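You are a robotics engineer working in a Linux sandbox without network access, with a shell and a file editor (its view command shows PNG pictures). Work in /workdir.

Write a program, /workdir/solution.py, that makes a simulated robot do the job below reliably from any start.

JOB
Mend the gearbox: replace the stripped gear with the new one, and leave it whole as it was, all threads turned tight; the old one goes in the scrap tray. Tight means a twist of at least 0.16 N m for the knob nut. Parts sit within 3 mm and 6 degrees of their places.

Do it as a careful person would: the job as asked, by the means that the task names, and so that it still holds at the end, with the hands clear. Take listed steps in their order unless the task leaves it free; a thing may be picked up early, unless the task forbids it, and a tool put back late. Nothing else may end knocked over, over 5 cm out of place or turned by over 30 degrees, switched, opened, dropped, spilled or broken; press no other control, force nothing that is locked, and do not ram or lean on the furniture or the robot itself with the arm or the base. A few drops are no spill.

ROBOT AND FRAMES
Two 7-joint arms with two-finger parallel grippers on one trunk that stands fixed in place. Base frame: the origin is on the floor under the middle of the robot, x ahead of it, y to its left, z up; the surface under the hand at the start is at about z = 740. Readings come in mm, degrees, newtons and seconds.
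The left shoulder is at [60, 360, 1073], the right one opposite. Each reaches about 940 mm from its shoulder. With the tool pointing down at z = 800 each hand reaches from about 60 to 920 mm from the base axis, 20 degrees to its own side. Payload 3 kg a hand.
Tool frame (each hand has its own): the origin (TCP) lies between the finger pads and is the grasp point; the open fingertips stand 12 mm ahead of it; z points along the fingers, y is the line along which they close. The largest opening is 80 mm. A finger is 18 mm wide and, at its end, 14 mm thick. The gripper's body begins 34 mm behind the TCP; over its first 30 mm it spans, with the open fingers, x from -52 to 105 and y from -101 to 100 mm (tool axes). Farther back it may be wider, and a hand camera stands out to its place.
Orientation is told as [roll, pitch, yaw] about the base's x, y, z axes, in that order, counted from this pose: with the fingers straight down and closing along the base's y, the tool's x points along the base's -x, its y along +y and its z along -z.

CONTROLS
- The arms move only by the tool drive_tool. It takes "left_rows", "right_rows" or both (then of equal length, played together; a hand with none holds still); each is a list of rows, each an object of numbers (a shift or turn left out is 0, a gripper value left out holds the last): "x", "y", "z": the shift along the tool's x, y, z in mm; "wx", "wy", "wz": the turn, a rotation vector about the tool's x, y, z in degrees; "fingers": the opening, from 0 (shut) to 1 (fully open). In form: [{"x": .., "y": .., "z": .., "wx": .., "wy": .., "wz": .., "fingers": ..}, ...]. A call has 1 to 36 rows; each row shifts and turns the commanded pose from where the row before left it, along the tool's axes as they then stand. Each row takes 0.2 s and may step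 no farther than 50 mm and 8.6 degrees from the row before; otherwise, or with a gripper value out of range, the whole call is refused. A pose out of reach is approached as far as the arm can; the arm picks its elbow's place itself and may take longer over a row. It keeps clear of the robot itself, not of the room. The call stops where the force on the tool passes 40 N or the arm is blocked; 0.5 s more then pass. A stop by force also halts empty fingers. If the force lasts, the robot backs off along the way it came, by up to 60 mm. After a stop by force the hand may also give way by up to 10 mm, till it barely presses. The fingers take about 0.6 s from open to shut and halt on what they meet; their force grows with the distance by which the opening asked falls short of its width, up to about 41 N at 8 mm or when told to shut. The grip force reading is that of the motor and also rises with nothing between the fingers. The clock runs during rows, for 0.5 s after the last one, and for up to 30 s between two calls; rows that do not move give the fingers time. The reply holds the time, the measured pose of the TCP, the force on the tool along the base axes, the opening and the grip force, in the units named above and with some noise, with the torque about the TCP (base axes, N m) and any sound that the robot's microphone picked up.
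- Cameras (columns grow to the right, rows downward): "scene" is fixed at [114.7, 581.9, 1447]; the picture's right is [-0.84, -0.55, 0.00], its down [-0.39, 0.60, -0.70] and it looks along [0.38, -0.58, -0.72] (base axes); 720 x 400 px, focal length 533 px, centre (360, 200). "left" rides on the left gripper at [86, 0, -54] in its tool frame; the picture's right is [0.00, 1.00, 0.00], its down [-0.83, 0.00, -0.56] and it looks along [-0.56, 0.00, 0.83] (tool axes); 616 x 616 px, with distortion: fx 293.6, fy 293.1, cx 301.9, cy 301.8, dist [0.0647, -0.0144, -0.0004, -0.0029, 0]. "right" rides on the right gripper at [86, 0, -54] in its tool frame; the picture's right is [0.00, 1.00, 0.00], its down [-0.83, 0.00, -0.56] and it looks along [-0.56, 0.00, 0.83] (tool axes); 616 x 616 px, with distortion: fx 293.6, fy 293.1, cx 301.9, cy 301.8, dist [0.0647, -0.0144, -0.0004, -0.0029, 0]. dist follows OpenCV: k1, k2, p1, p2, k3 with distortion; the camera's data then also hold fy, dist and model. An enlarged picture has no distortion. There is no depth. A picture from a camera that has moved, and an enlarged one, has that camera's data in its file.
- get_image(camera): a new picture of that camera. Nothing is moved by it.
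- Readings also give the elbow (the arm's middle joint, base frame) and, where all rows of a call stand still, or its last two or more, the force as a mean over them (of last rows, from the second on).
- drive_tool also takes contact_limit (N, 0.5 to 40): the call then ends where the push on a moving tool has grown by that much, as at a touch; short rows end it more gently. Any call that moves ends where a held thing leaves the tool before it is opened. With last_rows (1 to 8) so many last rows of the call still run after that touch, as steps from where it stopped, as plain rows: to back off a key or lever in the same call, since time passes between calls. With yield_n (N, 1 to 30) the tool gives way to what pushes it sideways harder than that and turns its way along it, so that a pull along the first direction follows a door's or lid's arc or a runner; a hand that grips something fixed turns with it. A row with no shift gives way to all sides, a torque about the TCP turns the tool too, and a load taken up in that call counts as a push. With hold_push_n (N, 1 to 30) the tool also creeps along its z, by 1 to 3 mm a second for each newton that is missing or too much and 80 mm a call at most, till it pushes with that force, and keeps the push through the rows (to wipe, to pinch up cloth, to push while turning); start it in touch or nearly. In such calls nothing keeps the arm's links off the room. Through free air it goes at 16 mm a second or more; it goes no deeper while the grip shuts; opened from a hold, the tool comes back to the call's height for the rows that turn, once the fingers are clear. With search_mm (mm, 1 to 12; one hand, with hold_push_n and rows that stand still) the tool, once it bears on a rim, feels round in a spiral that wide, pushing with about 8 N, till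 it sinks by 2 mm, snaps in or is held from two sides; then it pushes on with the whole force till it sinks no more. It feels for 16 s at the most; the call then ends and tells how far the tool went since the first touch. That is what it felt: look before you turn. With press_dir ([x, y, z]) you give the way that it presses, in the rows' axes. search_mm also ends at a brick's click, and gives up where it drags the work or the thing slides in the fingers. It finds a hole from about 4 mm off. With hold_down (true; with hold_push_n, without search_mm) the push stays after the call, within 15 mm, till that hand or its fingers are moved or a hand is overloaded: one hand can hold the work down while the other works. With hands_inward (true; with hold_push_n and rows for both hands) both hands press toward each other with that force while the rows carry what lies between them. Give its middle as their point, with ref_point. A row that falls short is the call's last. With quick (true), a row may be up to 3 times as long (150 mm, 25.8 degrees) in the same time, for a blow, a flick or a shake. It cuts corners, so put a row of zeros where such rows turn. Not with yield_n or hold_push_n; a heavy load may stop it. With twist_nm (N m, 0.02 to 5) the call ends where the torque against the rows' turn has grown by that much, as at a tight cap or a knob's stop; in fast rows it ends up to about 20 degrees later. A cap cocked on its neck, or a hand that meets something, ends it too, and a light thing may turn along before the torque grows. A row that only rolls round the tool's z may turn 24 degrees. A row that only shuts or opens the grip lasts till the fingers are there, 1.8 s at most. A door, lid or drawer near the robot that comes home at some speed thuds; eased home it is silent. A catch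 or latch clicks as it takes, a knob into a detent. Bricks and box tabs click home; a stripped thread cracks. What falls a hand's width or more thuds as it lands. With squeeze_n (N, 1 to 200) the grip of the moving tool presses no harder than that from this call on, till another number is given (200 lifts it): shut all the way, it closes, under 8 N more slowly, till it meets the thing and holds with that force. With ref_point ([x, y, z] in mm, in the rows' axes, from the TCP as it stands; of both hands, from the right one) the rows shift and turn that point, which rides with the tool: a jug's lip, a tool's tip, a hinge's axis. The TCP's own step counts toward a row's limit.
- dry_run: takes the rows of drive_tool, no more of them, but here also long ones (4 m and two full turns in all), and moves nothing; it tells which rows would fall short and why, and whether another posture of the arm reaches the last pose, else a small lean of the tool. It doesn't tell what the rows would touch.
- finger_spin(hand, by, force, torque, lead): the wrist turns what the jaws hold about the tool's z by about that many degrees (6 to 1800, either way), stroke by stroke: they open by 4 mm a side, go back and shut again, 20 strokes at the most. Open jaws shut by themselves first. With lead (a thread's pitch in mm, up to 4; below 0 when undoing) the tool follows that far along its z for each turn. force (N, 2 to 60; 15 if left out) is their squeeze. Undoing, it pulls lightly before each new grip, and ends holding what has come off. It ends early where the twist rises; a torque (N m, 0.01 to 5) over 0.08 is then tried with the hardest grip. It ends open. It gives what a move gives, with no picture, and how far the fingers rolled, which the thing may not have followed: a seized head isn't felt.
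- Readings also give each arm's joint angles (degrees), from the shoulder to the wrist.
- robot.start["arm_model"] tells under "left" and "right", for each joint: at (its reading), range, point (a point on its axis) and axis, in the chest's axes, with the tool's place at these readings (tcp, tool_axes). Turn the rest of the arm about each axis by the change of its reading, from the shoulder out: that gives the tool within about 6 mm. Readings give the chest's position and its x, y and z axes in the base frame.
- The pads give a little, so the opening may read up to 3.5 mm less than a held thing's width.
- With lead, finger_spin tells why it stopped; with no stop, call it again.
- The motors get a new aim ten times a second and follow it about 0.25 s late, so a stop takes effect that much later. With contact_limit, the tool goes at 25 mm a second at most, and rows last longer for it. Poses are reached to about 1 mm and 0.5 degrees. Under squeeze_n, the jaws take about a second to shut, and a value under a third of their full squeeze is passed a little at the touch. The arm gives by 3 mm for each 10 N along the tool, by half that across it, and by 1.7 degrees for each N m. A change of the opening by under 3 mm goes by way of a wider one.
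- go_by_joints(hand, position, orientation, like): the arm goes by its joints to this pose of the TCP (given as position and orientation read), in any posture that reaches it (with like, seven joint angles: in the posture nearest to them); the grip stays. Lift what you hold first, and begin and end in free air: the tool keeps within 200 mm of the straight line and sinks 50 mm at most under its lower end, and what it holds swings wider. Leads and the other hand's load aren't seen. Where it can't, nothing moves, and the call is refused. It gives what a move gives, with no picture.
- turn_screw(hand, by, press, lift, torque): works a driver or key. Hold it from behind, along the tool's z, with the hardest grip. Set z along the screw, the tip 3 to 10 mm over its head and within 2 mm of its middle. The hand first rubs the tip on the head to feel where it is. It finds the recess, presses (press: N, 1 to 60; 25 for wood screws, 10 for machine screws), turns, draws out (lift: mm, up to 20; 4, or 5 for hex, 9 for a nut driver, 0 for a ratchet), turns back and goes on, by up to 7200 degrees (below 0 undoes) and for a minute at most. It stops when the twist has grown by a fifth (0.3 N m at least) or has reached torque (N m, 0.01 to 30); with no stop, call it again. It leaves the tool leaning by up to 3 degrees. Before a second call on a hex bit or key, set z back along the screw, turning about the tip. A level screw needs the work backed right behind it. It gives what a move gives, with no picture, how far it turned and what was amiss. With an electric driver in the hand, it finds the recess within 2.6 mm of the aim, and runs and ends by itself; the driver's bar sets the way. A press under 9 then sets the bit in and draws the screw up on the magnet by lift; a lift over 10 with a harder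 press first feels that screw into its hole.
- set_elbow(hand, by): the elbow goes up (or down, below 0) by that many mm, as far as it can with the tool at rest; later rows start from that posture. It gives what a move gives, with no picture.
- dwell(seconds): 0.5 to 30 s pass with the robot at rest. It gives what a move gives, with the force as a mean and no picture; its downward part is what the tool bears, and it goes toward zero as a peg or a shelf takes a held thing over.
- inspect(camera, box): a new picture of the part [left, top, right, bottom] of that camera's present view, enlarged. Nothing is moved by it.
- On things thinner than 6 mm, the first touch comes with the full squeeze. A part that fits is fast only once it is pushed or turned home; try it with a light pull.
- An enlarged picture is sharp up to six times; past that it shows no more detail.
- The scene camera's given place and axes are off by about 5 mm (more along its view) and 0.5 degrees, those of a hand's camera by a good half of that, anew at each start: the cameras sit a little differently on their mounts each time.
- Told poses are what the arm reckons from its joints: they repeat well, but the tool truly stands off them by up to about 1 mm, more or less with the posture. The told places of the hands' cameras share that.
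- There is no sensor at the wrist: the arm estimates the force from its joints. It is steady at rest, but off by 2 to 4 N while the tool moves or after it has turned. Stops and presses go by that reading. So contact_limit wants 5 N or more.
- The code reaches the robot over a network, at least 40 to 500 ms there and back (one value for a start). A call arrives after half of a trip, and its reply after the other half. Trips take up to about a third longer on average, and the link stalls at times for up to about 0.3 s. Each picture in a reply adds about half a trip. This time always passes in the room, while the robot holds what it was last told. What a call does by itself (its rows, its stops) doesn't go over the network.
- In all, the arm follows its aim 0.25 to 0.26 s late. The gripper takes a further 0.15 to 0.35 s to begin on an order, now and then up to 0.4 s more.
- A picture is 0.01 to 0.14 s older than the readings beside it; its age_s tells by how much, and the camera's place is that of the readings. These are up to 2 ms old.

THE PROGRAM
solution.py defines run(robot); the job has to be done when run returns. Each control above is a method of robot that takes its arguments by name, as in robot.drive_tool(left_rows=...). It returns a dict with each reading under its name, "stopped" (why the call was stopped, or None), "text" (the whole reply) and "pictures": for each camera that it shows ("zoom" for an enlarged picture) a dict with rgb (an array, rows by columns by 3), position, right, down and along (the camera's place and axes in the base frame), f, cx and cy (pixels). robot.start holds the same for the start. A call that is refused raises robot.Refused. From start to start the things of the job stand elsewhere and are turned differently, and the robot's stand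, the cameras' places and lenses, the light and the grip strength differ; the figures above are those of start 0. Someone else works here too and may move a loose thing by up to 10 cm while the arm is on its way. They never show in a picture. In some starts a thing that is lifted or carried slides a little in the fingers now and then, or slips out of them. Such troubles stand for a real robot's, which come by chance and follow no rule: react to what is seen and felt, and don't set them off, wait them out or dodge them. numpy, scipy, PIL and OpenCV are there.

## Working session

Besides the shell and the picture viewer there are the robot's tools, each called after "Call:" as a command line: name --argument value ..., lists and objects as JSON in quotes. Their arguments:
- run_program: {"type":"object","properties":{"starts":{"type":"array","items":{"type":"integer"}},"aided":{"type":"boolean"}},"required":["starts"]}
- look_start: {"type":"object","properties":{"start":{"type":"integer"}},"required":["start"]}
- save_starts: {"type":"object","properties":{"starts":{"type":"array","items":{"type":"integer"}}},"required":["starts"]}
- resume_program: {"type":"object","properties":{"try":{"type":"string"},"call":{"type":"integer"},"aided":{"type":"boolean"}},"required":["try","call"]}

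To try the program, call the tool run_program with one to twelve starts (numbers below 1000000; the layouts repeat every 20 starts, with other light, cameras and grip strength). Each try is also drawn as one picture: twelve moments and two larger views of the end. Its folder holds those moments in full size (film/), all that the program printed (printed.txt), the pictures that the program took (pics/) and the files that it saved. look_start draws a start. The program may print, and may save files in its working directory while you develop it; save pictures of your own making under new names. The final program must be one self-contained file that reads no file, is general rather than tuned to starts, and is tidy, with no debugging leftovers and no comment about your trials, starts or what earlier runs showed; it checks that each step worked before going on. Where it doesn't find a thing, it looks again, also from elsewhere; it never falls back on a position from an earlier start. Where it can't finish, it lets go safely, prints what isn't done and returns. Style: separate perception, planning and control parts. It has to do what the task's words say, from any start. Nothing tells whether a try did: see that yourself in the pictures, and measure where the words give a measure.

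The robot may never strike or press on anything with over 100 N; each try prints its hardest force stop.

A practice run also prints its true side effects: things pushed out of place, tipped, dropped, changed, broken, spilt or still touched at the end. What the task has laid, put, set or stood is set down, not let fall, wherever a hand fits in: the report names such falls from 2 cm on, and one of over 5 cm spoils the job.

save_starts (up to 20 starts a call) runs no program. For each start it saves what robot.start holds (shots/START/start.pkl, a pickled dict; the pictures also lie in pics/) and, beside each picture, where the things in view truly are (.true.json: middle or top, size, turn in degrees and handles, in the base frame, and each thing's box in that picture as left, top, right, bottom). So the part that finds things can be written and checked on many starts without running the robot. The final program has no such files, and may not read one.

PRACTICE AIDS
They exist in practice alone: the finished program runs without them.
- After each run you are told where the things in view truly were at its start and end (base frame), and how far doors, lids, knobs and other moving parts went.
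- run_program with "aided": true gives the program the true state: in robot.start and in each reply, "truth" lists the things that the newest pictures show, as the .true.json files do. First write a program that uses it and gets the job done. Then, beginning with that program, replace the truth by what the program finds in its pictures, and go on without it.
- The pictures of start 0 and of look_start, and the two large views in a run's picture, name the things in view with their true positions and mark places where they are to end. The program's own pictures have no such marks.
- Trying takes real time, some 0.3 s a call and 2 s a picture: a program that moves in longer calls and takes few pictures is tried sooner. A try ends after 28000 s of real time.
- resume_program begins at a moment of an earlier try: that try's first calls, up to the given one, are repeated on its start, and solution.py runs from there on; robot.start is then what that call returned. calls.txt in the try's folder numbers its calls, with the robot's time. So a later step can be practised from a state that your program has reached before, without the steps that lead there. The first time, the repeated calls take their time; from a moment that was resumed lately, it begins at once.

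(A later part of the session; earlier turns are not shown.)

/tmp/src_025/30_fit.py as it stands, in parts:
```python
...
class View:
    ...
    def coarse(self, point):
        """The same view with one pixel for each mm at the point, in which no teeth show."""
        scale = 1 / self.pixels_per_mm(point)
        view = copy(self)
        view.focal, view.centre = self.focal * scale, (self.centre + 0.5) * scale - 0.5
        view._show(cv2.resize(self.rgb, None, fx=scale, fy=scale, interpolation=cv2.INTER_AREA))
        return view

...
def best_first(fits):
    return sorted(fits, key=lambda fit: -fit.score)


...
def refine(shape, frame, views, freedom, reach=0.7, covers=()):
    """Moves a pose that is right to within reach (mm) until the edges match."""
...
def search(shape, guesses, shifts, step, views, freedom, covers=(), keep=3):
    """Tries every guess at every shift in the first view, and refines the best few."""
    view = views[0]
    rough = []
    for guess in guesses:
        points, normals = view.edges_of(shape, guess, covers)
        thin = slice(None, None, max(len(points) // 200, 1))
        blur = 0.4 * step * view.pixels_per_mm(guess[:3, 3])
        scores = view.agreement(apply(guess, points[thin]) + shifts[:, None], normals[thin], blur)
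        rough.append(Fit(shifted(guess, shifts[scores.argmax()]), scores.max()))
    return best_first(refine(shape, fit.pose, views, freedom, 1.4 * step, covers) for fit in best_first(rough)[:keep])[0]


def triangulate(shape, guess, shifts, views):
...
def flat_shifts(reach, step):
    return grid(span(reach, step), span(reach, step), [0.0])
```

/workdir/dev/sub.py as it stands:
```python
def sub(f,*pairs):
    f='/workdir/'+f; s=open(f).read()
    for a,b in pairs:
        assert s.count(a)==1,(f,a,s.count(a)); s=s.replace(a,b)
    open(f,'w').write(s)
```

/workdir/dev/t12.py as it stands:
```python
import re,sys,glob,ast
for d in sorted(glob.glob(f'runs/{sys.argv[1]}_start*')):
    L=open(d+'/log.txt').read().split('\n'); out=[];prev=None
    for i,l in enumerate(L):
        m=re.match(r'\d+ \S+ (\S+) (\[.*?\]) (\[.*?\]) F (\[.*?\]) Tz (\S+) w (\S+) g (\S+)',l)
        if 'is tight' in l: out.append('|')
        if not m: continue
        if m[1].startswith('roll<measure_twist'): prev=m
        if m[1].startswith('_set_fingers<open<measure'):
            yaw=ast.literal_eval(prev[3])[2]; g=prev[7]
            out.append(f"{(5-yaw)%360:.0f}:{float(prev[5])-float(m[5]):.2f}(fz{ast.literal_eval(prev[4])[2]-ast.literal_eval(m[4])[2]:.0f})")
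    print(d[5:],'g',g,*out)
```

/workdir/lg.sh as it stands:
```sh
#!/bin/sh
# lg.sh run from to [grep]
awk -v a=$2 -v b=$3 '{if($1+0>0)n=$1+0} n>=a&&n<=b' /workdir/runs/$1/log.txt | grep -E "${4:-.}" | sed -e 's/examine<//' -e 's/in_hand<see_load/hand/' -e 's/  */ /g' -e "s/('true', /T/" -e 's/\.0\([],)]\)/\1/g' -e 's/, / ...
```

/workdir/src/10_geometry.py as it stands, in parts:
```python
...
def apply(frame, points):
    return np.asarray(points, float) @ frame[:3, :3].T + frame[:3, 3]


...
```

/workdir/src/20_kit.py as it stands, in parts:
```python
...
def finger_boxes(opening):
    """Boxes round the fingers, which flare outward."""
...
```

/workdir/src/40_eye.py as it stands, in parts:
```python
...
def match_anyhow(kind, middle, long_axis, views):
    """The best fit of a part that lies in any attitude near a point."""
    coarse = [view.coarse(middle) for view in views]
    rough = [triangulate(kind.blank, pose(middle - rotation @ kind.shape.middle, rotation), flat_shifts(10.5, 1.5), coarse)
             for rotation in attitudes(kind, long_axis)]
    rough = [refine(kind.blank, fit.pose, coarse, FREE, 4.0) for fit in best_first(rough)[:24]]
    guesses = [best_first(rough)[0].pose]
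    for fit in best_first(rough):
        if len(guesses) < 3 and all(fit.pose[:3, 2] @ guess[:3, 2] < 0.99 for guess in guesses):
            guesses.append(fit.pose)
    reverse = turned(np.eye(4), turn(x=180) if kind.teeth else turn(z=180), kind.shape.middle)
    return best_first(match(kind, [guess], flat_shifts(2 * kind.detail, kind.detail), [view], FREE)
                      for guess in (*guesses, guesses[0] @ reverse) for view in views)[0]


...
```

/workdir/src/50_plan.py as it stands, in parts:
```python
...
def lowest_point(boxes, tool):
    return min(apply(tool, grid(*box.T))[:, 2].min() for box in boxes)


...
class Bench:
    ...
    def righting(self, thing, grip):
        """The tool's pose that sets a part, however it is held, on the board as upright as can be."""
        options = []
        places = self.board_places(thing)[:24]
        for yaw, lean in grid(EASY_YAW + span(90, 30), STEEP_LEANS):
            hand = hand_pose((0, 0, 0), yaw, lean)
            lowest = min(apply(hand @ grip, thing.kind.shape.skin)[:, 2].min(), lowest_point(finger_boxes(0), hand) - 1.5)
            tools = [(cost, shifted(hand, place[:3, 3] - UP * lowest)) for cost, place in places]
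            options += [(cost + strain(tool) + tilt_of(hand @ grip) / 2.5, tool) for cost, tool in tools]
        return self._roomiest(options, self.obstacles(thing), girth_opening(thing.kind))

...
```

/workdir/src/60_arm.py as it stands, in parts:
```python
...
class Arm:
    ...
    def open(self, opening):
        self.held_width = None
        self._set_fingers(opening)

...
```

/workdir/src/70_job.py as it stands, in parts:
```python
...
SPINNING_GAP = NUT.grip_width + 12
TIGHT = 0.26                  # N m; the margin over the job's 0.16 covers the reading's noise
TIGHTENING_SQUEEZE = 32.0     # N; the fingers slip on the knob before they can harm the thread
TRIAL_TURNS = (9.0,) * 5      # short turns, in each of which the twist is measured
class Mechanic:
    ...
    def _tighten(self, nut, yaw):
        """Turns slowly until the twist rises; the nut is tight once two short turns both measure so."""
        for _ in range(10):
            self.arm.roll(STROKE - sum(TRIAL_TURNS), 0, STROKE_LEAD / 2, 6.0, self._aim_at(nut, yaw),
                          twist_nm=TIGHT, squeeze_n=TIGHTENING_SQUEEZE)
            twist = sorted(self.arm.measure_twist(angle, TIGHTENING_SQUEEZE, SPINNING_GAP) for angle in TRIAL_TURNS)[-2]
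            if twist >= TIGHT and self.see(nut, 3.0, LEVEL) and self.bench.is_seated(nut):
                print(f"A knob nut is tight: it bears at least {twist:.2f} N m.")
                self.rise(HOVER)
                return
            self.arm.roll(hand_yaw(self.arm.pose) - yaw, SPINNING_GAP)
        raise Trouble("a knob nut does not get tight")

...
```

```bash
cd /workdir; python dev/t12.py 032 | sed 's/(fz[-0-9]*)//g; s/ [0-9]*:/ /g' | cut -c1-260; for a in "50 174 181" "51 80 86" "53 81 86" "53 295 301" "59 273 280"; do set -- $a; echo "== $1"; W=165 ./lg.sh 032_start$1 $2 $3; done
```

```text
032_start50 g 21.5 -0.03 0.01 -0.05 -0.05 -0.03 0.04 -0.07 0.36 0.32 0.26 | 0.06 0.07 -0.04 0.05 -0.05 -0.05 0.03 0.05 0.01 0.10 0.25 0.32 0.11 0.00 -0.13 0.04 0.05 -0.06 0.19 0.21 0.30 0.22 0.04 -0.04 -0.10 -0.01 0.05 -0.05 0.28 0.20 0.44 0.28 0.01 -0.14 0.08
032_start51 g 33.3 -0.01 -0.03 -0.03 0.01 -0.01 0.05 0.20 0.34 0.36 0.50 | 0.01 0.00 -0.01 -0.03 -0.03 0.05 0.08 0.17 0.18 0.35 0.13 0.40 0.48 0.44 0.25 |
032_start52 g 26.1 0.04 -0.02 -0.03 0.00 -0.05 0.04 0.02 0.09 0.21 0.25 0.29 -0.01 0.02 0.25 0.47 | 0.01 -0.04 0.04 -0.02 -0.04 0.02 -0.02 -0.03 -0.03 -0.05 0.21 0.22 0.14 0.04 0.27 0.36 0.33 0.21 -0.05 0.32 |
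032_start53 g 30.9 0.01 0.03 0.09 -0.01 0.06 0.28 0.12 -0.15 0.09 0.28 | -0.13 -0.18 0.03 -0.06 -0.03 0.37 0.54 0.42 0.16 0.29 |
032_start54 g 27.5 0.06 -0.04 -0.02 -0.07 0.03 0.24 0.44 0.46 0.21 0.18 | -0.04 -0.02 -0.08 -0.07 -0.01 0.15 -0.19 0.37 0.49 0.22 |
032_start55 g 32.1 -0.05 0.03 0.06 -0.07 -0.04 0.40 0.29 0.15 0.06 -0.10 | 0.05 0.01 0.04 -0.08 -0.03 0.42 0.38 0.47 0.46 0.01 |
032_start56 g 30.9 0.02 0.04 0.01 0.35 0.08 0.39 0.68 0.58 0.38 0.09 | 0.05 0.23 0.38 0.57 0.55 |
032_start57 g 34.5 -0.07 0.01 0.03 0.05 0.24 0.31 0.30 0.42 0.51 0.43 | 0.07 0.04 0.05 -0.09 0.08 0.20 0.61 0.45 0.26 0.15 |
032_start58 g 28.1 0.13 0.29 0.32 0.25 0.33 | 0.14 0.21 0.31 0.44 0.32 |
032_start59 g 34.2 -0.09 -0.05 0.09 0.06 0.19 0.37 0.44 0.63 0.45 0.31 | 0.00 0.13 -0.02 0.05 -0.02 0.39 0.39 0.63 0.38 0.22 |
== 50
174 _set_fingers<close<_close_on [513.2,163.7,822.4] [0.1,-0.1,-90] F [1.7,-2,1.8] Tz 0.31 w 11.1 g 43.3 
175 feel_to<_lift<take [513.2,164.1,848] [0.1,-0.1,-90] F [-0.6,0.3,-1.6] Tz -0.34 w 11.1 g 42.9 
176 FIT hand<_lift ORANGE_GEAR [513.81,164.2,825.79] y-86.2 t0.2 s0.72
177 go<travel<park [513.5,163.9,860.4] [0.1,-0.1,-90] F [-1.4,2.1,-0.7] Tz -0.31 w 11.1 g 43.2 
178 go<travel<park [422.4,35.9,860] [0,-0.1,-86.4] F [1.1,1.7,-1.4] Tz -0.05 w 11.1 g 43.1 
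179 go<travel<park [422.7,34.8,793.5] [0.4,-0.2,-86.3] F [-0.1,0.3,-0.6] Tz -0.16 w 0.0 g 30.3 
PRINT Trying again to take out the orange gear: it slipped out of the fingers.
180 _set_fingers<open<_let_go [422.7,34.7,793.6] [0.4,-0.2,-86.3] F [1,1.9,-1] Tz -0.22 w 18.1 g 0.1 
181 go<rise<_let_go [422.3,34.8,826] [0.4,-0.2,-86.3] F [-0.1,2.3,0.4] Tz -0.16 w 18.1 g 0.0 
== 51
80 FIT see<_comes_free COVER [562.57,101.39,810.59] y-90.4 t0.2 s0.75
81 _set_fingers<close<_comes_free [563.2,182.7,842.2] [-0.3,0.2,5.5] F [6.5,3.1,2.8] Tz -0.52 w 25.0 g 35.5 
82 feel_to<_lift<_comes_free [563.1,182.8,868.3] [-0.3,0.2,5.5] F [-0.7,1.6,-2.3] Tz -0.08 w 25.0 g 35.3 
83 FIT hand<_lift NUT [562.87,183.19,852.84] y23.3 t0.7 s0.85
84 go<travel<park [534.7,263.1,868.3] [0.2,-0.2,-74.6] F [-3,-1.5,-0.2] Tz 0.34 w 0.0 g 25.4 STOP row 12 : the held thing left the tool; the commanded pose is now th
PRINT Trying again to take off the first knob nut: it slipped out of the fingers.
85 _set_fingers<open<_let_go [534.7,263.2,868.4] [0.2,-0.2,-74.6] F [-3.1,-2.2,0.2] Tz 0.38 w 17.9 g 0.0 
86 go<rise<_let_go [534.4,262.9,900.3] [0.2,-0.2,-74.6] F [-1,-1.1,-3.4] Tz 0.3 w 17.9 g 0.1 
== 53
81 FIT see<_comes_free COVER [512.28,101.45,809.91] y-90.1 t0.0 s0.80
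82 _set_fingers<close<_comes_free [513.4,181.7,842] [-0.6,0.1,5.6] F [2.9,-0.9,-0.7] Tz 0.25 w 23.4 g 38.5 
83 feel_to<_lift<_comes_free [513.2,181.9,868.2] [-0.6,0.1,5.7] F [0.1,0.3,0.4] Tz -0.09 w 23.4 g 38.5 
84 FIT hand<_lift NUT [513.41,182.72,851.23] y-52.3 t0.8 s0.88
85 go<travel<park [512,266.3,868.5] [-0.1,-0.3,-92.1] F [-1.7,-0.7,1.3] Tz -0.12 w 0.0 g 29.3 STOP row 14 : the held thing left the tool; the commanded pose is now t
PRINT Trying again to take off the first knob nut: it slipped out of the fingers.
86 _set_fingers<open<_let_go [511.9,266.3,868.5] [-0.1,-0.3,-92.1] F [-1.7,-0.8,0.9] Tz -0.15 w 18.0 g 0.0 
== 53
295 go<travel<_hover_over [385.8,107,802.2] [0,-0.1,-90.3] F [3.9,0.5,3.4] Tz -0.03 w 53.2 g 0.0 
296 FIT see<_hover_over COVER [386.91,107.81,760.99] y-90.3 t0.5 s0.94
297 feel_to<_close_on<take [387.4,107.9,770.3] [0,-0.1,-90.4] F [-0.7,1.1,-3] Tz 0.1 w 53.2 g 0.0 
298 FIT see<_close_on COVER [387.06,107.78,760.9] y-90.3 t0.5 s0.93
299 _set_fingers<close<_close_on [387.5,108,770.4] [0,-0.1,-90.3] F [-0.3,1.1,-2.7] Tz 0.13 w 34.8 g 39.4 
300 feel_to<_lift<take [387.8,107.3,796.6] [-0.2,0.3,-90.4] F [-1.3,-2.1,1.5] Tz -0.06 w 0.0 g 30.1 STOP row 6 : the held thing left the tool; the commanded pose is 
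PRINT Trying again to put the cover back: it slipped out of the fingers.
301 _set_fingers<open<_let_go [387.8,107.3,796.6] [-0.2,0.3,-90.4] F [-1.3,-2.2,1.4] Tz -0.09 w 18.0 g 0.0 
== 59
273 settle<_close_on<take [387,55.5,775.9] [0.3,-0.1,-90] F [0.2,1,0.5] Tz 0.09 w 53.2 g 0.1 
274 settle<_close_on<take [387.7,56.4,774.7] [-0.2,0,-90.1] F [-1.1,0.7,-0.6] Tz 0.18 w 53.2 g 0.1 
275 settle<_close_on<take [387.1,56.6,776.2] [-0.2,0,-90.1] F [-0.7,1.2,-0.3] Tz 0.14 w 53.2 g 0.0 
276 _set_fingers<close<_close_on [387.3,56.7,776.2] [-0.2,0,-90.1] F [-0.6,0.6,0] Tz 0.15 w 34.4 g 34.0 
277 feel_to<_lift<take [386.6,56.4,802.5] [-0.2,0,-90.1] F [0.2,0,-0.4] Tz 0.11 w 34.4 g 33.6 
278 FIT hand<_lift COVER [386.23,55.76,786.75] y-90.1 t0.5 s0.90
279 go<travel<_bring_over_seat [386.4,56.4,854.5] [-0.1,-0.1,-90.1] F [0.7,-0.1,0.5] Tz -0.16 w 0.0 g 25.5 
PRINT Trying again to put the cover back: it slipped out of the fingers.
280 _set_fingers<open<_let_go [386.4,56.4,854.4] [-0.2,0,-90.1] F [0.7,0.1,0] Tz -0.18 w 18.0 g 0.1 
```

View /workdir/runs/032_start53/film.png

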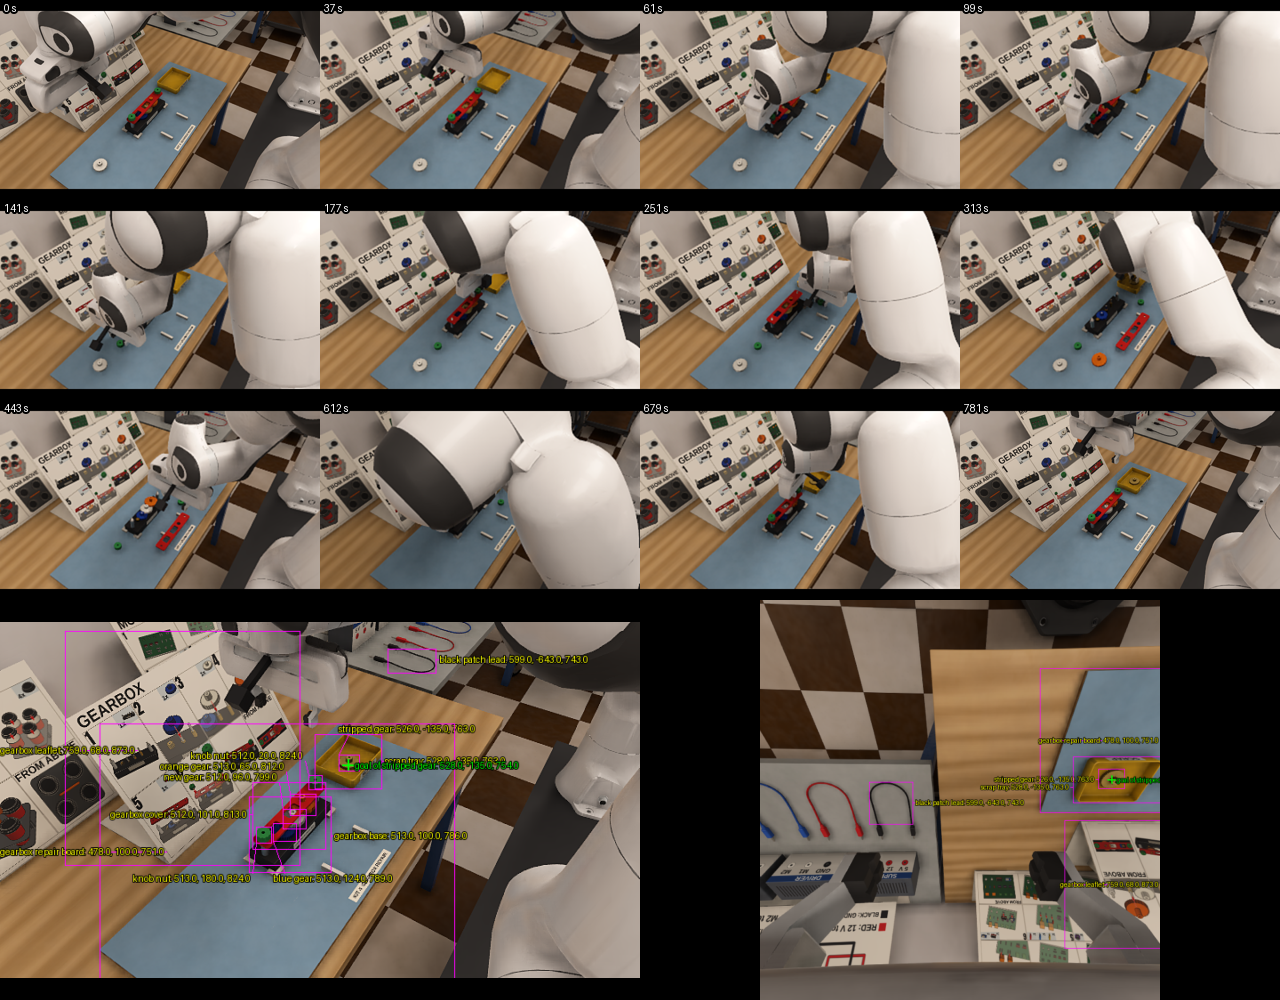

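```bash
cd /workdir; for s in 50 52 58; do grep "roll<measure_twist" runs/032_start$s/log.txt | sed -E 's/.* w ([0-9.]+) g ([0-9.]+).*/\1:\2/' | tr '\n' ' '; echo; grep "close<_close_on" runs/032_start$s/log.txt | head -1 | sed -E 's/.* g ([0-9.]+).*/full \1/'; done; W=140 ./lg.sh 032_start50 460 560 'roll<_tighten.*g [1-9]|FIT'
```

```text
24.4:23.4 24.4:24.4 24.4:25.9 24.4:28.6 24.4:28.4 25.2:26.0 24.1:24.3 23.7:27.6 23.7:24.7 24.8:28.5 23.7:24.5 23.7:25.9 23.7:24.5 23.7:25.0 23.7:26.0 23.7:23.4 23.7:25.9 23.7:29.1 23.7:25.8 23.7:26.3 24.4:26.1 25.2:26.9 25.2:26.6 25.2:23.6 23.7:23.1 25.2:25.0 24.8:24.1 24.1:23.7 23.7:25.9 24.8:26.4 24.4:25.3 25.2:27.5 25.2:26.0 24.8:23.8 23.7:24.4 25.5:24.9 25.2:24.2 24.1:25.5 24.1:23.1 25.2:24.7 24.4:26.7 25.2:28.3 25.2:25.6 24.8:23.2 23.7:21.5 
full 42.6
23.7:25.5 23.7:29.5 23.7:29.7 23.7:29.8 23.7:28.8 23.7:29.0 23.7:29.7 23.7:29.8 23.7:29.9 23.7:29.6 25.4:31.4 25.4:28.5 24.6:26.2 23.7:26.2 23.7:29.7 24.6:29.1 24.6:29.0 24.4:28.8 24.4:29.3 24.3:29.1 25.1:29.0 25.1:29.1 25.1:28.5 25.1:29.3 25.1:28.9 24.7:30.3 25.4:31.3 25.4:28.7 24.6:26.9 23.7:26.7 24.7:29.7 25.4:31.5 25.4:28.9 24.6:27.2 23.7:26.1 
full 37.2
23.6:27.9 23.6:28.2 23.6:28.6 23.6:27.9 23.6:28.0 23.6:28.2 23.6:28.0 23.6:27.7 23.6:28.3 24.5:28.1 
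full 28.5
462 FIT see<_aim_at NUT [514.04,119.22,816.47] y10.0 t0.0 s0.88
465 FIT see<_aim_at NUT [514.05,119.55,815.82] y9.9 t0.0 s0.87
466 FIT see<_aim_at NUT [514.18,119.66,815.99] y9.9 t0.0 s0.86
467 roll<_tighten<screw_on [513.7,119.6,831.2] [-0.5,0.1,-140.7] F [-0.5,-4.6,-0.2] Tz 0.05 w 23.7 g 24.3 
479 FIT see<_aim_at NUT [514.07,119.3,815.36] y10.8 t0.0 s0.88
480 roll<_tighten<screw_on [514.3,119.6,830.8] [-0.1,0.1,-21.2] F [-0.4,-3.5,-0.6] Tz 0.16 w 24.4 g 27.2 STOP row 8 : the torque grew by the
492 FIT see<_aim_at NUT [514.06,119.48,815.26] y11.1 t0.0 s0.88
493 roll<_tighten<screw_on [514.3,119.5,830.9] [-0.1,0.1,-34.9] F [1.6,-1.3,-2.2] Tz -0.14 w 23.7 g 23.0 STOP row 10 : the torque grew by th
505 FIT see<_aim_at NUT [514.06,119.47,815.26] y25.1 t0.0 s0.87
506 roll<_tighten<screw_on [513.7,120.2,831.9] [0,-0.3,-9.6] F [0.2,0.3,1.5] Tz -0.05 w 25.2 g 27.4 STOP row 5 : the torque grew by the amou
518 FIT see<_aim_at NUT [513.43,119.65,815.39] y20.3 t0.0 s0.88
519 roll<_tighten<screw_on [513.5,120.1,830.9] [0,0.1,2.7] F [0.6,-0.2,0.8] Tz -0.2 w 23.7 g 24.9 STOP row 4 : the torque grew by the amount
531 FIT see<_aim_at NUT [513.63,119.71,815.29] y19.1 t0.0 s0.89
532 roll<_tighten<screw_on [514,119.9,831] [0,0.2,-11.5] F [0.3,-1,-0.7] Tz -0.13 w 25.2 g 27.6 STOP row 6 : the torque grew by the amount a
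544 FIT see<_aim_at NUT [513.59,119.89,815.39] y17.9 t0.0 s0.87
545 roll<_tighten<screw_on [512.9,120.3,831.1] [0.1,-0.2,0.5] F [1.2,1.1,-0.4] Tz 0.12 w 23.7 g 23.3 STOP row 5 : the torque grew by the amo
556 FIT see<_tighten NUT [513.43,119.7,815.25] y16.8 t0.0 s0.84
560 FIT see<check_scrapped TRAY [566.35,40.81,748.54] y-1.2 t0.0 s0.89
```

```bash
cd /workdir; cp -r src /tmp/src_032; python - <<'EOF'
exec(open('dev/sub.py').read())
sub('src/70_job.py',("TIGHT = 0.26 ","TIGHT = 0.25 "),("TIGHTENING_SQUEEZE = 32.0","TIGHTENING_SQUEEZE = 38.0"),("twist_nm=TIGHT,","twist_nm=1.2 * TIGHT,"))
sub('src/30_fit.py',('''    return best_first(refine(shape, fit.pose, views, freedom, 1.4 * step, covers) for fit in best_first(rough)[:keep])[0]
''','''    return best_first(refine(shape, fit.pose, views, freedom, 1.4 * step, covers)
                      for fit in best_first(rough)[:keep])[0]
'''))
sub('src/40_eye.py',('''    coarse = [view.coarse(middle) for view in views]
''','''    coarse, shifts = [view.coarse(middle) for view in views], flat_shifts(10.5, 1.5)
'''),("rotation), flat_shifts(10.5, 1.5), coarse)","rotation), shifts, coarse)"))
sub('src/50_plan.py',('''            lowest = min(apply(hand @ grip, thing.kind.shape.skin)[:, 2].min(), lowest_point(finger_boxes(0), hand) - 1.5)
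''','''            held = apply(hand @ grip, thing.kind.shape.skin)
            lowest = min(held[:, 2].min(), lowest_point(finger_boxes(0), hand) - 1.5)
'''))
EOF
./build.sh dev/patch.py dev/drop.py
```

```text
[0] ok 0.4
1978 solution.py
```

Call:
run_program --starts '[61,63,66,68,70,72,74,77,78,79]' --aided true

```text
start 61: the program ran to its end; ended at 1050 s after 639 calls; force stops 0; side effects: none; picture: runs/033_start61/film.png
truly, at the start (base frame, mm): blue gear middle [513.0, 124.0, 789.0], turned -90.0 degrees; new gear middle [485.0, 324.0, 759.0], turned -132.0 degrees; orange gear middle [513.0, 64.0, 812.0], turned -90.0 degrees; gearbox cover middle [513.0, 100.0, 813.0], turned -90.0 degrees; knob nut middle [513.0, 180.0, 824.0], turned -90.0 degrees; knob nut middle [513.0, 20.0, 824.0], turned -90.0 degrees; stripped gear middle [513.0, 95.0, 799.0], turned -90.0 degrees; scrap tray top [513.0, -71.0, 754.0], turned -8.0 degrees; scrap tray middle [513.0, -71.0, 763.0], turned -8.0 degrees; gearbox base middle [513.0, 100.0, 786.0], turned -90.0 degrees; gearbox repair board middle [478.0, 100.0, 751.0], turned -90.0 degrees; gearbox leaflet middle [764.0, 85.0, 873.0], turned -92.0 degrees
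truly, at the end (base frame, mm): blue gear middle [514.0, 125.0, 789.0], turned -90.0 degrees; new gear middle [514.0, 96.0, 799.0], turned -141.0 degrees; orange gear middle [514.0, 65.0, 812.0], turned -48.0 degrees; gearbox cover middle [513.0, 101.0, 813.0], turned -90.0 degrees; knob nut middle [514.0, 181.0, 824.0], turned -162.0 degrees; knob nut middle [513.0, 21.0, 824.0], turned -17.0 degrees; stripped gear middle [513.0, -71.0, 763.0], turned 14.0 degrees; scrap tray top [513.0, -71.0, 754.0], turned -8.0 degrees; gearbox base middle [513.0, 101.0, 786.0], turned -90.0 degrees; gearbox repair board middle [478.0, 101.0, 751.0], turned -90.0 degrees; gearbox leaflet middle [764.0, 85.0, 873.0], turned -92.0 degrees; scrap tray middle [513.0, -71.0, 763.0], turned -8.0 degrees; black patch lead middle [599.0, -643.0, 743.0]
[178] Trying again to take out the orange gear: it slipped out of the fingers.
[213] Trying again to lay the stripped gear in the scrap tray: it slipped out of the fingers.
[304] Trying again to put the orange gear back: it slipped out of the fingers.
[416] Trying again to screw the first knob nut tight: it slipped out of the fingers.
[450] Trying again to screw the first knob nut tight: it slipped out of the fingers.
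[526] A knob nut is tight: it bears at least 0.29 N m.
[540] Trying again to screw the second knob nut tight: it slipped out of the fingers.
[627] A knob nut is tight: it bears at least 0.34 N m.
[637] The gearbox is mended, and the stripped gear lies in the scrap tray.

start 63: the program ran to its end; ended at 345 s after 182 calls; force stops 0; side effects: none; picture: runs/033_start63/film.png
truly, at the start (base frame, mm): blue gear middle [463.0, 124.0, 789.0], turned -90.0 degrees; new gear middle [378.0, 214.0, 759.0], turned 122.0 degrees; orange gear middle [463.0, 64.0, 812.0], turned -90.0 degrees; gearbox cover middle [463.0, 100.0, 813.0], turned -90.0 degrees; knob nut middle [463.0, 180.0, 824.0], turned -90.0 degrees; knob nut middle [463.0, 20.0, 824.0], turned -90.0 degrees; stripped gear middle [463.0, 95.0, 799.0], turned -90.0 degrees; scrap tray top [478.0, -135.0, 754.0], turned -90.0 degrees; scrap tray middle [478.0, -135.0, 763.0], turned -90.0 degrees; gearbox leaflet middle [705.0, 72.0, 873.0], turned -87.0 degrees; gearbox base middle [463.0, 100.0, 786.0], turned -90.0 degrees; gearbox repair board middle [428.0, 100.0, 751.0], turned -90.0 degrees
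truly, at the end (base frame, mm): blue gear middle [463.0, 124.0, 789.0], turned -90.0 degrees; new gear middle [378.0, 214.0, 759.0], turned 122.0 degrees; orange gear middle [463.0, 64.0, 812.0], turned -89.0 degrees; gearbox cover middle [419.0, 106.0, 764.0], turned -90.0 degrees; knob nut middle [464.0, 265.0, 758.0], turned -69.0 degrees; knob nut middle [388.0, -35.0, 758.0], turned -70.0 degrees; stripped gear middle [463.0, 95.0, 799.0], turned -89.0 degrees; scrap tray top [478.0, -135.0, 754.0], turned -90.0 degrees; gearbox base middle [463.0, 100.0, 786.0], turned -90.0 degrees; gearbox repair board middle [428.0, 100.0, 751.0], turned -90.0 degrees; black patch lead middle [548.0, -643.0, 743.0]; gearbox leaflet middle [705.0, 72.0, 873.0], turned -87.0 degrees; black patch plug middle [649.0, -598.0, 746.0], turned -90.0 degrees
[84] Trying again to take off the first knob nut: it slipped out of the fingers.
[174] Trying again to take off the cover: it slipped out of the fingers.
[180] Stopped: the hand has no room to take the cover. Not done: take off the cover; take out the orange gear; lay the stripped gear in the scrap tray; fit the new gear; put the orange gear back; put the cover back; screw the first knob nut tight; screw the second knob nut tight; check the finished work.

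start 66: the program ran to its end; ended at 974 s after 732 calls; force stops 0; side effects: none; picture: runs/033_start66/film.png
truly, at the start (base frame, mm): blue gear middle [463.0, 124.0, 789.0], turned -90.0 degrees; new gear middle [537.0, -19.0, 759.0], turned 116.0 degrees; orange gear middle [463.0, 64.0, 812.0], turned -90.0 degrees; gearbox cover middle [463.0, 100.0, 813.0], turned -90.0 degrees; knob nut middle [463.0, 180.0, 824.0], turned -90.0 degrees; knob nut middle [463.0, 20.0, 824.0], turned -90.0 degrees; stripped gear middle [463.0, 95.0, 799.0], turned -90.0 degrees; scrap tray top [478.0, -135.0, 754.0], turned -90.0 degrees; scrap tray middle [478.0, -135.0, 763.0], turned -90.0 degrees; gearbox leaflet middle [692.0, 72.0, 873.0], turned -90.0 degrees; gearbox base middle [463.0, 100.0, 786.0], turned -90.0 degrees; gearbox repair board middle [428.0, 100.0, 751.0], turned -90.0 degrees
truly, at the end (base frame, mm): blue gear middle [462.0, 124.0, 789.0], turned -88.0 degrees; new gear middle [463.0, 95.0, 799.0], turned 16.0 degrees; orange gear middle [462.0, 64.0, 812.0], turned -104.0 degrees; gearbox cover middle [463.0, 101.0, 813.0], turned -90.0 degrees; knob nut middle [463.0, 180.0, 824.0], turned 0.0 degrees; knob nut middle [462.0, 20.0, 824.0], turned 2.0 degrees; stripped gear middle [478.0, -136.0, 763.0], turned -100.0 degrees; scrap tray top [478.0, -135.0, 754.0], turned -90.0 degrees; gearbox base middle [463.0, 100.0, 786.0], turned -90.0 degrees; gearbox repair board middle [428.0, 100.0, 751.0], turned -90.0 degrees; gearbox leaflet middle [692.0, 72.0, 873.0], turned -90.0 degrees; scrap tray middle [478.0, -135.0, 763.0], turned -90.0 degrees; black patch lead middle [548.0, -643.0, 743.0]; black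 patch plug middle [649.0, -598.0, 746.0], turned -90.0 degrees
[80] Trying again to take off the first knob nut: it slipped out of the fingers.
[179] Trying again to take off the cover: it slipped out of the fingers.
[227] Trying again to take out the orange gear: it slipped out of the fingers.
[263] Trying again to lay the stripped gear in the scrap tray: it slipped out of the fingers.
[367] Trying again to put the orange gear back: it slipped out of the fingers.
[538] A knob nut is tight: it bears at least 0.54 N m.
[558] Trying again to screw the second knob nut tight: it slipped out of the fingers.
[720] A knob nut is tight: it bears at least 0.47 N m.
[730] The gearbox is mended, and the stripped gear lies in the scrap tray.

start 68: the program ran to its end; ended at 937 s after 590 calls; force stops 0; side effects: none; picture: runs/033_start68/film.png
truly, at the start (base frame, mm): blue gear middle [563.0, 74.0, 789.0], turned -90.0 degrees; new gear middle [639.0, 43.0, 759.0], turned -117.0 degrees; orange gear middle [563.0, 14.0, 812.0], turned -90.0 degrees; gearbox cover middle [563.0, 50.0, 813.0], turned -90.0 degrees; knob nut middle [563.0, 130.0, 824.0], turned -90.0 degrees; knob nut middle [563.0, -30.0, 824.0], turned -90.0 degrees; stripped gear middle [563.0, 45.0, 799.0], turned -90.0 degrees; scrap tray top [578.0, -185.0, 754.0], turned -90.0 degrees; scrap tray middle [578.0, -185.0, 763.0], turned -90.0 degrees; gearbox base middle [563.0, 50.0, 786.0], turned -90.0 degrees; gearbox repair board middle [528.0, 50.0, 751.0], turned -90.0 degrees; gearbox leaflet middle [814.0, -46.0, 873.0], turned -88.0 degrees
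truly, at the end (base frame, mm): blue gear middle [563.0, 75.0, 789.0], turned -90.0 degrees; new gear middle [563.0, 46.0, 799.0], turned 162.0 degrees; orange gear middle [563.0, 15.0, 812.0], turned -99.0 degrees; gearbox cover middle [563.0, 51.0, 813.0], turned -90.0 degrees; knob nut middle [564.0, 131.0, 824.0], turned 19.0 degrees; knob nut middle [563.0, -29.0, 824.0], turned 28.0 degrees; stripped gear middle [578.0, -185.0, 763.0], turned -101.0 degrees; scrap tray top [578.0, -185.0, 754.0], turned -90.0 degrees; gearbox base middle [563.0, 51.0, 786.0], turned -90.0 degrees; gearbox repair board middle [528.0, 50.0, 751.0], turned -90.0 degrees; gearbox leaflet middle [814.0, -46.0, 873.0], turned -88.0 degrees; scrap tray middle [578.0, -185.0, 763.0], turned -90.0 degrees
[82] Trying again to take off the first knob nut: it slipped out of the fingers.
[162] Trying again to take off the second knob nut: it slipped out of the fingers.
[256] Trying again to fit the new gear: it slipped out of the fingers.
[307] Trying again to put the orange gear back: it slipped out of the fingers.
[492] A knob nut is tight: it bears at least 0.40 N m.
[578] A knob nut is tight: it bears at least 0.44 N m.
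[588] The gearbox is mended, and the stripped gear lies in the scrap tray.

start 70: the program ran to its end; ended at 804 s after 531 calls; force stops 0; side effects: none; picture: runs/033_start70/film.png
truly, at the start (base frame, mm): blue gear middle [513.0, 224.0, 789.0], turned -90.0 degrees; new gear middle [532.0, 453.0, 759.0], turned 45.0 degrees; orange gear middle [513.0, 164.0, 812.0], turned -90.0 degrees; gearbox cover middle [513.0, 200.0, 813.0], turned -90.0 degrees; knob nut middle [513.0, 280.0, 824.0], turned -90.0 degrees; knob nut middle [513.0, 120.0, 824.0], turned -90.0 degrees; stripped gear middle [513.0, 195.0, 799.0], turned -90.0 degrees; scrap tray top [566.0, 41.0, 754.0], turned -1.0 degrees; scrap tray middle [566.0, 41.0, 763.0], turned -1.0 degrees; gearbox base middle [513.0, 200.0, 786.0], turned -90.0 degrees; gearbox leaflet middle [759.0, 246.0, 873.0], turned -93.0 degrees; gearbox repair board middle [478.0, 200.0, 751.0], turned -90.0 degrees; controller leaflet middle [982.0, -105.0, 873.0], turned -90.0 degrees
truly, at the end (base frame, mm): blue gear middle [514.0, 223.0, 789.0], turned -90.0 degrees; new gear middle [514.0, 194.0, 799.0], turned 41.0 degrees; orange gear middle [513.0, 164.0, 812.0], turned -90.0 degrees; gearbox cover middle [513.0, 200.0, 813.0], turned -90.0 degrees; knob nut middle [514.0, 280.0, 824.0], turned 48.0 degrees; knob nut middle [513.0, 120.0, 824.0], turned -24.0 degrees; stripped gear middle [557.0, 41.0, 763.0], turned -110.0 degrees; gearbox base middle [514.0, 200.0, 786.0], turned -90.0 degrees; gearbox repair board middle [479.0, 200.0, 751.0], turned -90.0 degrees; gearbox leaflet middle [759.0, 246.0, 873.0], turned -93.0 degrees; scrap tray middle [567.0, 41.0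, 763.0], turned -1.0 degrees; black patch lead middle [599.0, -543.0, 743.0]; red patch lead middle [599.0, -688.0, 743.0]; black patch plug middle [699.0, -498.0, 746.0], turned -90.0 degrees
[88] Trying again to take off the first knob nut: it slipped out of the fingers.
[105] Trying again to take off the first knob nut: it slipped out of the fingers.
[191] Trying again to take off the cover: it slipped out of the fingers.
[367] Trying again to screw the first knob nut tight: it slipped out of the fingers.
[444] A knob nut is tight: it bears at least 0.35 N m.
[519] A knob nut is tight: it bears at least 0.38 N m.
[529] The gearbox is mended, and the stripped gear lies in the scrap tray.

start 72: the program ran to its end; ended at 1326 s after 767 calls; force stops 3, the hardest at 40 N; side effects: gear nut0 is still touched; picture: runs/033_start72/film.png
truly, at the start (base frame, mm): blue gear middle [463.0, 124.0, 789.0], turned -90.0 degrees; new gear middle [558.0, 78.0, 759.0], turned -121.0 degrees; orange gear middle [463.0, 64.0, 812.0], turned -90.0 degrees; gearbox cover middle [463.0, 100.0, 813.0], turned -90.0 degrees; knob nut middle [463.0, 180.0, 824.0], turned -90.0 degrees; knob nut middle [463.0, 20.0, 824.0], turned -90.0 degrees; stripped gear middle [463.0, 95.0, 799.0], turned -90.0 degrees; scrap tray top [457.0, -71.0, 754.0], turned -12.0 degrees; scrap tray middle [457.0, -71.0, 763.0], turned -12.0 degrees; gearbox base middle [463.0, 100.0, 786.0], turned -90.0 degrees; gearbox repair board middle [428.0, 100.0, 751.0], turned -90.0 degrees; gearbox leaflet middle [716.0, 83.0, 873.0], turned -92.0 degrees
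truly, at the end (base frame, mm): blue gear middle [462.0, 126.0, 789.0], turned -91.0 degrees; new gear middle [462.0, 97.0, 799.0], turned 114.0 degrees; orange gear middle [462.0, 66.0, 812.0], turned -90.0 degrees; gearbox cover middle [462.0, 101.0, 813.0], turned -90.0 degrees; knob nut middle [469.0, 259.0, 1069.0], turned 76.0 degrees; knob nut middle [463.0, -183.0, 758.0], turned -100.0 degrees; stripped gear middle [457.0, -72.0, 763.0], turned 2.0 degrees; scrap tray top [456.0, -71.0, 754.0], turned -12.0 degrees; gearbox base middle [462.0, 102.0, 786.0], turned -90.0 degrees; gearbox repair board middle [427.0, 102.0, 751.0], turned -90.0 degrees; gearbox leaflet middle [716.0, 83.0, 873.0], turned -92.0 degrees; black patch lead middle [548.0, -643.0, 743.0]; black patch plug middle [649.0, -598.0, 746.0], turned -90.0 degrees
[82] Trying again to take off the first knob nut: it slipped out of the fingers.
[173] Trying again to take off the cover: it slipped out of the fingers.
[222] Trying again to take out the orange gear: it slipped out of the fingers.
[255] Trying again to lay the stripped gear in the scrap tray: it slipped out of the fingers.
[448] Trying again to lay the stripped gear in the scrap tray: it does not sit properly in the fingers.
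[507] Trying again to lay the stripped gear in the scrap tray: it does not sit properly in the fingers.
[552] Trying again to fit the new gear: it slipped out of the fingers.
[689] Trying again to screw the first knob nut tight: it slipped out of the fingers.
[764] Stopped: it found no way there; nothing moved. Not done: screw the first knob nut tight; screw the second knob nut tight; check the finished work.
[765] The hand could not be taken clear: it found no way there; nothing moved.

start 74: the program ran to its end; ended at 376 s after 252 calls; force stops 0; side effects: none; picture: runs/033_start74/film.png
truly, at the start (base frame, mm): blue gear middle [563.0, 24.0, 789.0], turned -90.0 degrees; new gear middle [544.0, 216.0, 759.0], turned -45.0 degrees; orange gear middle [563.0, -36.0, 812.0], turned -90.0 degrees; gearbox cover middle [563.0, 0.0, 813.0], turned -90.0 degrees; knob nut middle [563.0, 80.0, 824.0], turned -90.0 degrees; knob nut middle [563.0, -80.0, 824.0], turned -90.0 degrees; stripped gear middle [563.0, -5.0, 799.0], turned -90.0 degrees; scrap tray top [578.0, -235.0, 754.0], turned -90.0 degrees; scrap tray middle [578.0, -235.0, 763.0], turned -90.0 degrees; gearbox base middle [563.0, 0.0, 786.0], turned -90.0 degrees; gearbox repair board middle [528.0, 0.0, 751.0], turned -90.0 degrees; gearbox leaflet middle [807.0, 6.0, 873.0], turned -91.0 degrees
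truly, at the end (base frame, mm): blue gear middle [563.0, 24.0, 789.0], turned -91.0 degrees; new gear middle [544.0, 216.0, 759.0], turned -45.0 degrees; orange gear middle [563.0, 315.0, 762.0], turned -92.0 degrees; gearbox cover middle [439.0, 8.0, 764.0], turned -90.0 degrees; knob nut middle [608.0, 165.0, 758.0], turned -70.0 degrees; knob nut middle [473.0, -150.0, 758.0], turned -100.0 degrees; stripped gear middle [563.0, -172.0, 785.0], turned -119.0 degrees; scrap tray top [578.0, -235.0, 754.0], turned -90.0 degrees; scrap tray middle [578.0, -235.0, 763.0], turned -90.0 degrees; gearbox base middle [563.0, 0.0, 786.0], turned -90.0 degrees; gearbox leaflet middle [807.0, 6.0, 873.0], turned -91.0 degrees; gearbox repair board middle [528.0, 0.0, 751.0], turned -90.0 degrees
[157] Trying again to take off the cover: it slipped out of the fingers.
[204] Trying again to take out the orange gear: it slipped out of the fingers.
[238] Trying again to lay the stripped gear in the scrap tray: it slipped out of the fingers.
[248] Trying again to lay the stripped gear in the scrap tray: the left arm did not reach.
[249] Stopped: it found no way there; nothing moved. Not done: lay the stripped gear in the scrap tray; fit the new gear; put the orange gear back; put the cover back; screw the first knob nut tight; screw the second knob nut tight; check the finished work.

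start 77: the program ran to its end; ended at 1000 s after 663 calls; force stops 0; side effects: none; picture: runs/033_start77/film.png
truly, at the start (base frame, mm): blue gear middle [463.0, 124.0, 789.0], turned -90.0 degrees; new gear middle [553.0, 90.0, 759.0], turned -77.0 degrees; orange gear middle [463.0, 64.0, 812.0], turned -90.0 degrees; gearbox cover middle [463.0, 100.0, 813.0], turned -90.0 degrees; knob nut middle [463.0, 180.0, 824.0], turned -90.0 degrees; knob nut middle [463.0, 20.0, 824.0], turned -90.0 degrees; stripped gear middle [463.0, 95.0, 799.0], turned -90.0 degrees; scrap tray top [478.0, -135.0, 754.0], turned -90.0 degrees; scrap tray middle [478.0, -135.0, 763.0], turned -90.0 degrees; gearbox leaflet middle [707.0, 134.0, 873.0], turned -88.0 degrees; gearbox base middle [463.0, 100.0, 786.0], turned -90.0 degrees; controller leaflet middle [932.0, -205.0, 873.0], turned -90.0 degrees; gearbox repair board middle [428.0, 100.0, 751.0], turned -90.0 degrees
truly, at the end (base frame, mm): blue gear middle [463.0, 125.0, 789.0], turned -90.0 degrees; new gear middle [463.0, 96.0, 799.0], turned -145.0 degrees; orange gear middle [463.0, 65.0, 812.0], turned -91.0 degrees; gearbox cover middle [462.0, 101.0, 813.0], turned -90.0 degrees; knob nut middle [463.0, 181.0, 824.0], turned -53.0 degrees; knob nut middle [463.0, 21.0, 824.0], turned 133.0 degrees; stripped gear middle [478.0, -135.0, 763.0], turned -101.0 degrees; scrap tray top [478.0, -135.0, 754.0], turned -90.0 degrees; gearbox base middle [463.0, 101.0, 786.0], turned -90.0 degrees; gearbox repair board middle [428.0, 100.0, 751.0], turned -90.0 degrees; gearbox leaflet middle [707.0, 134.0, 873.0], turned -88.0 degrees; scrap tray middle [478.0, -135.0, 763.0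], turned -90.0 degrees; black patch lead middle [549.0, -643.0, 743.0]; black patch plug middle [649.0, -598.0, 746.0], turned -90.0 degrees
[138] Trying again to take off the second knob nut: it slipped out of the fingers.
[171] Trying again to take off the cover: it slipped out of the fingers.
[332] Trying again to put the cover back: it slipped out of the fingers.
[401] Trying again to screw the first knob nut tight: it slipped out of the fingers.
[495] A knob nut is tight: it bears at least 0.44 N m.
[513] Trying again to screw the second knob nut tight: it slipped out of the fingers.
[651] A knob nut is tight: it bears at least 0.44 N m.
[661] The gearbox is mended, and the stripped gear lies in the scrap tray.

start 78: the program ran to its end; ended at 1108 s after 738 calls; force stops 0; side effects: none; picture: runs/033_start78/film.png
truly, at the start (base frame, mm): blue gear middle [513.0, 74.0, 789.0], turned -90.0 degrees; new gear middle [414.0, 206.0, 759.0], turned -153.0 degrees; orange gear middle [513.0, 14.0, 812.0], turned -90.0 degrees; gearbox cover middle [513.0, 50.0, 813.0], turned -90.0 degrees; knob nut middle [513.0, 130.0, 824.0], turned -90.0 degrees; knob nut middle [513.0, -30.0, 824.0], turned -90.0 degrees; stripped gear middle [513.0, 45.0, 799.0], turned -90.0 degrees; scrap tray top [530.0, -128.0, 754.0], turned 101.0 degrees; scrap tray middle [530.0, -128.0, 763.0], turned 101.0 degrees; gearbox base middle [513.0, 50.0, 786.0], turned -90.0 degrees; gearbox leaflet middle [756.0, 15.0, 873.0], turned -92.0 degrees; gearbox repair board middle [478.0, 50.0, 751.0], turned -90.0 degrees; cup leaflet middle [982.0, 360.0, 873.0], turned -90.0 degrees
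truly, at the end (base frame, mm): blue gear middle [513.0, 74.0, 789.0], turned -93.0 degrees; new gear middle [513.0, 44.0, 799.0], turned -143.0 degrees; orange gear middle [512.0, 13.0, 812.0], turned 178.0 degrees; gearbox cover middle [513.0, 50.0, 813.0], turned -91.0 degrees; knob nut middle [513.0, 130.0, 824.0], turned 20.0 degrees; knob nut middle [512.0, -30.0, 824.0], turned -75.0 degrees; stripped gear middle [526.0, -130.0, 763.0], turned -114.0 degrees; scrap tray top [526.0, -129.0, 754.0], turned 101.0 degrees; gearbox base middle [513.0, 50.0, 786.0], turned -90.0 degrees; gearbox repair board middle [478.0, 50.0, 751.0], turned -90.0 degrees; gearbox leaflet middle [756.0, 15.0, 873.0], turned -92.0 degrees; scrap tray middle [526.0, -129.0, 763.0], turned 101.0 degrees; black patch lead middle [598.0, -693.0, 743.0]
[83] Trying again to take off the first knob nut: it slipped out of the fingers.
[175] Trying again to take off the cover: it slipped out of the fingers.
[224] Trying again to take out the orange gear: it slipped out of the fingers.
[332] Trying again to put the orange gear back: it slipped out of the fingers.
[451] Trying again to screw the first knob nut tight: it slipped out of the fingers.
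[568] A knob nut is tight: it bears at least 0.44 N m.
[587] Trying again to screw the second knob nut tight: it slipped out of the fingers.
[726] A knob nut is tight: it bears at least 0.54 N m.
[736] The gearbox is mended, and the stripped gear lies in the scrap tray.

start 79: the program ran to its end; ended at 34 s after 24 calls; force stops 0; side effects: none; picture: runs/033_start79/film.png
truly, at the start (base frame, mm): blue gear middle [513.0, 74.0, 789.0], turned -90.0 degrees; new gear middle [576.0, 226.0, 759.0], turned 60.0 degrees; orange gear middle [513.0, 14.0, 812.0], turned -90.0 degrees; gearbox cover middle [513.0, 50.0, 813.0], turned -90.0 degrees; knob nut middle [513.0, 130.0, 824.0], turned -90.0 degrees; knob nut middle [513.0, -30.0, 824.0], turned -90.0 degrees; stripped gear middle [513.0, 45.0, 799.0], turned -90.0 degrees; scrap tray top [528.0, -185.0, 754.0], turned -90.0 degrees; scrap tray middle [528.0, -185.0, 763.0], turned -90.0 degrees; gearbox base middle [513.0, 50.0, 786.0], turned -90.0 degrees; gearbox leaflet middle [757.0, 118.0, 873.0], turned -89.0 degrees; gearbox repair board middle [478.0, 50.0, 751.0], turned -90.0 degrees; controller leaflet middle [982.0, -255.0, 873.0], turned -90.0 degrees
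truly, at the end (base frame, mm): blue gear middle [513.0, 74.0, 789.0], turned -90.0 degrees; new gear middle [576.0, 226.0, 759.0], turned 60.0 degrees; orange gear middle [513.0, 14.0, 812.0], turned -90.0 degrees; gearbox cover middle [513.0, 50.0, 813.0], turned -90.0 degrees; knob nut middle [513.0, 130.0, 824.0], turned -90.0 degrees; knob nut middle [513.0, -30.0, 824.0], turned -90.0 degrees; stripped gear middle [513.0, 45.0, 799.0], turned -90.0 degrees; scrap tray top [528.0, -185.0, 754.0], turned -90.0 degrees; gearbox base middle [513.0, 50.0, 786.0], turned -90.0 degrees; gearbox repair board middle [478.0, 50.0, 751.0], turned -90.0 degrees; gearbox leaflet middle [757.0, 118.0, 873.0], turned -89.0 degrees; scrap tray middle [528.0, -185.0, 763.0], turned -90.0 degrees; black patch lead middle [598.0, -693.0, 743.0]
[22] Stopped: the knob nuts were not seen on the gearbox. Not done: find the gearbox; find the new gear and the scrap tray; take off the first knob nut; take off the second knob nut; take off the cover; take out the orange gear; lay the stripped gear in the scrap tray; fit the new gear; put the orange gear back; put the cover back; screw the first knob nut tight; screw the second knob nut tight; check the finished work.
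```

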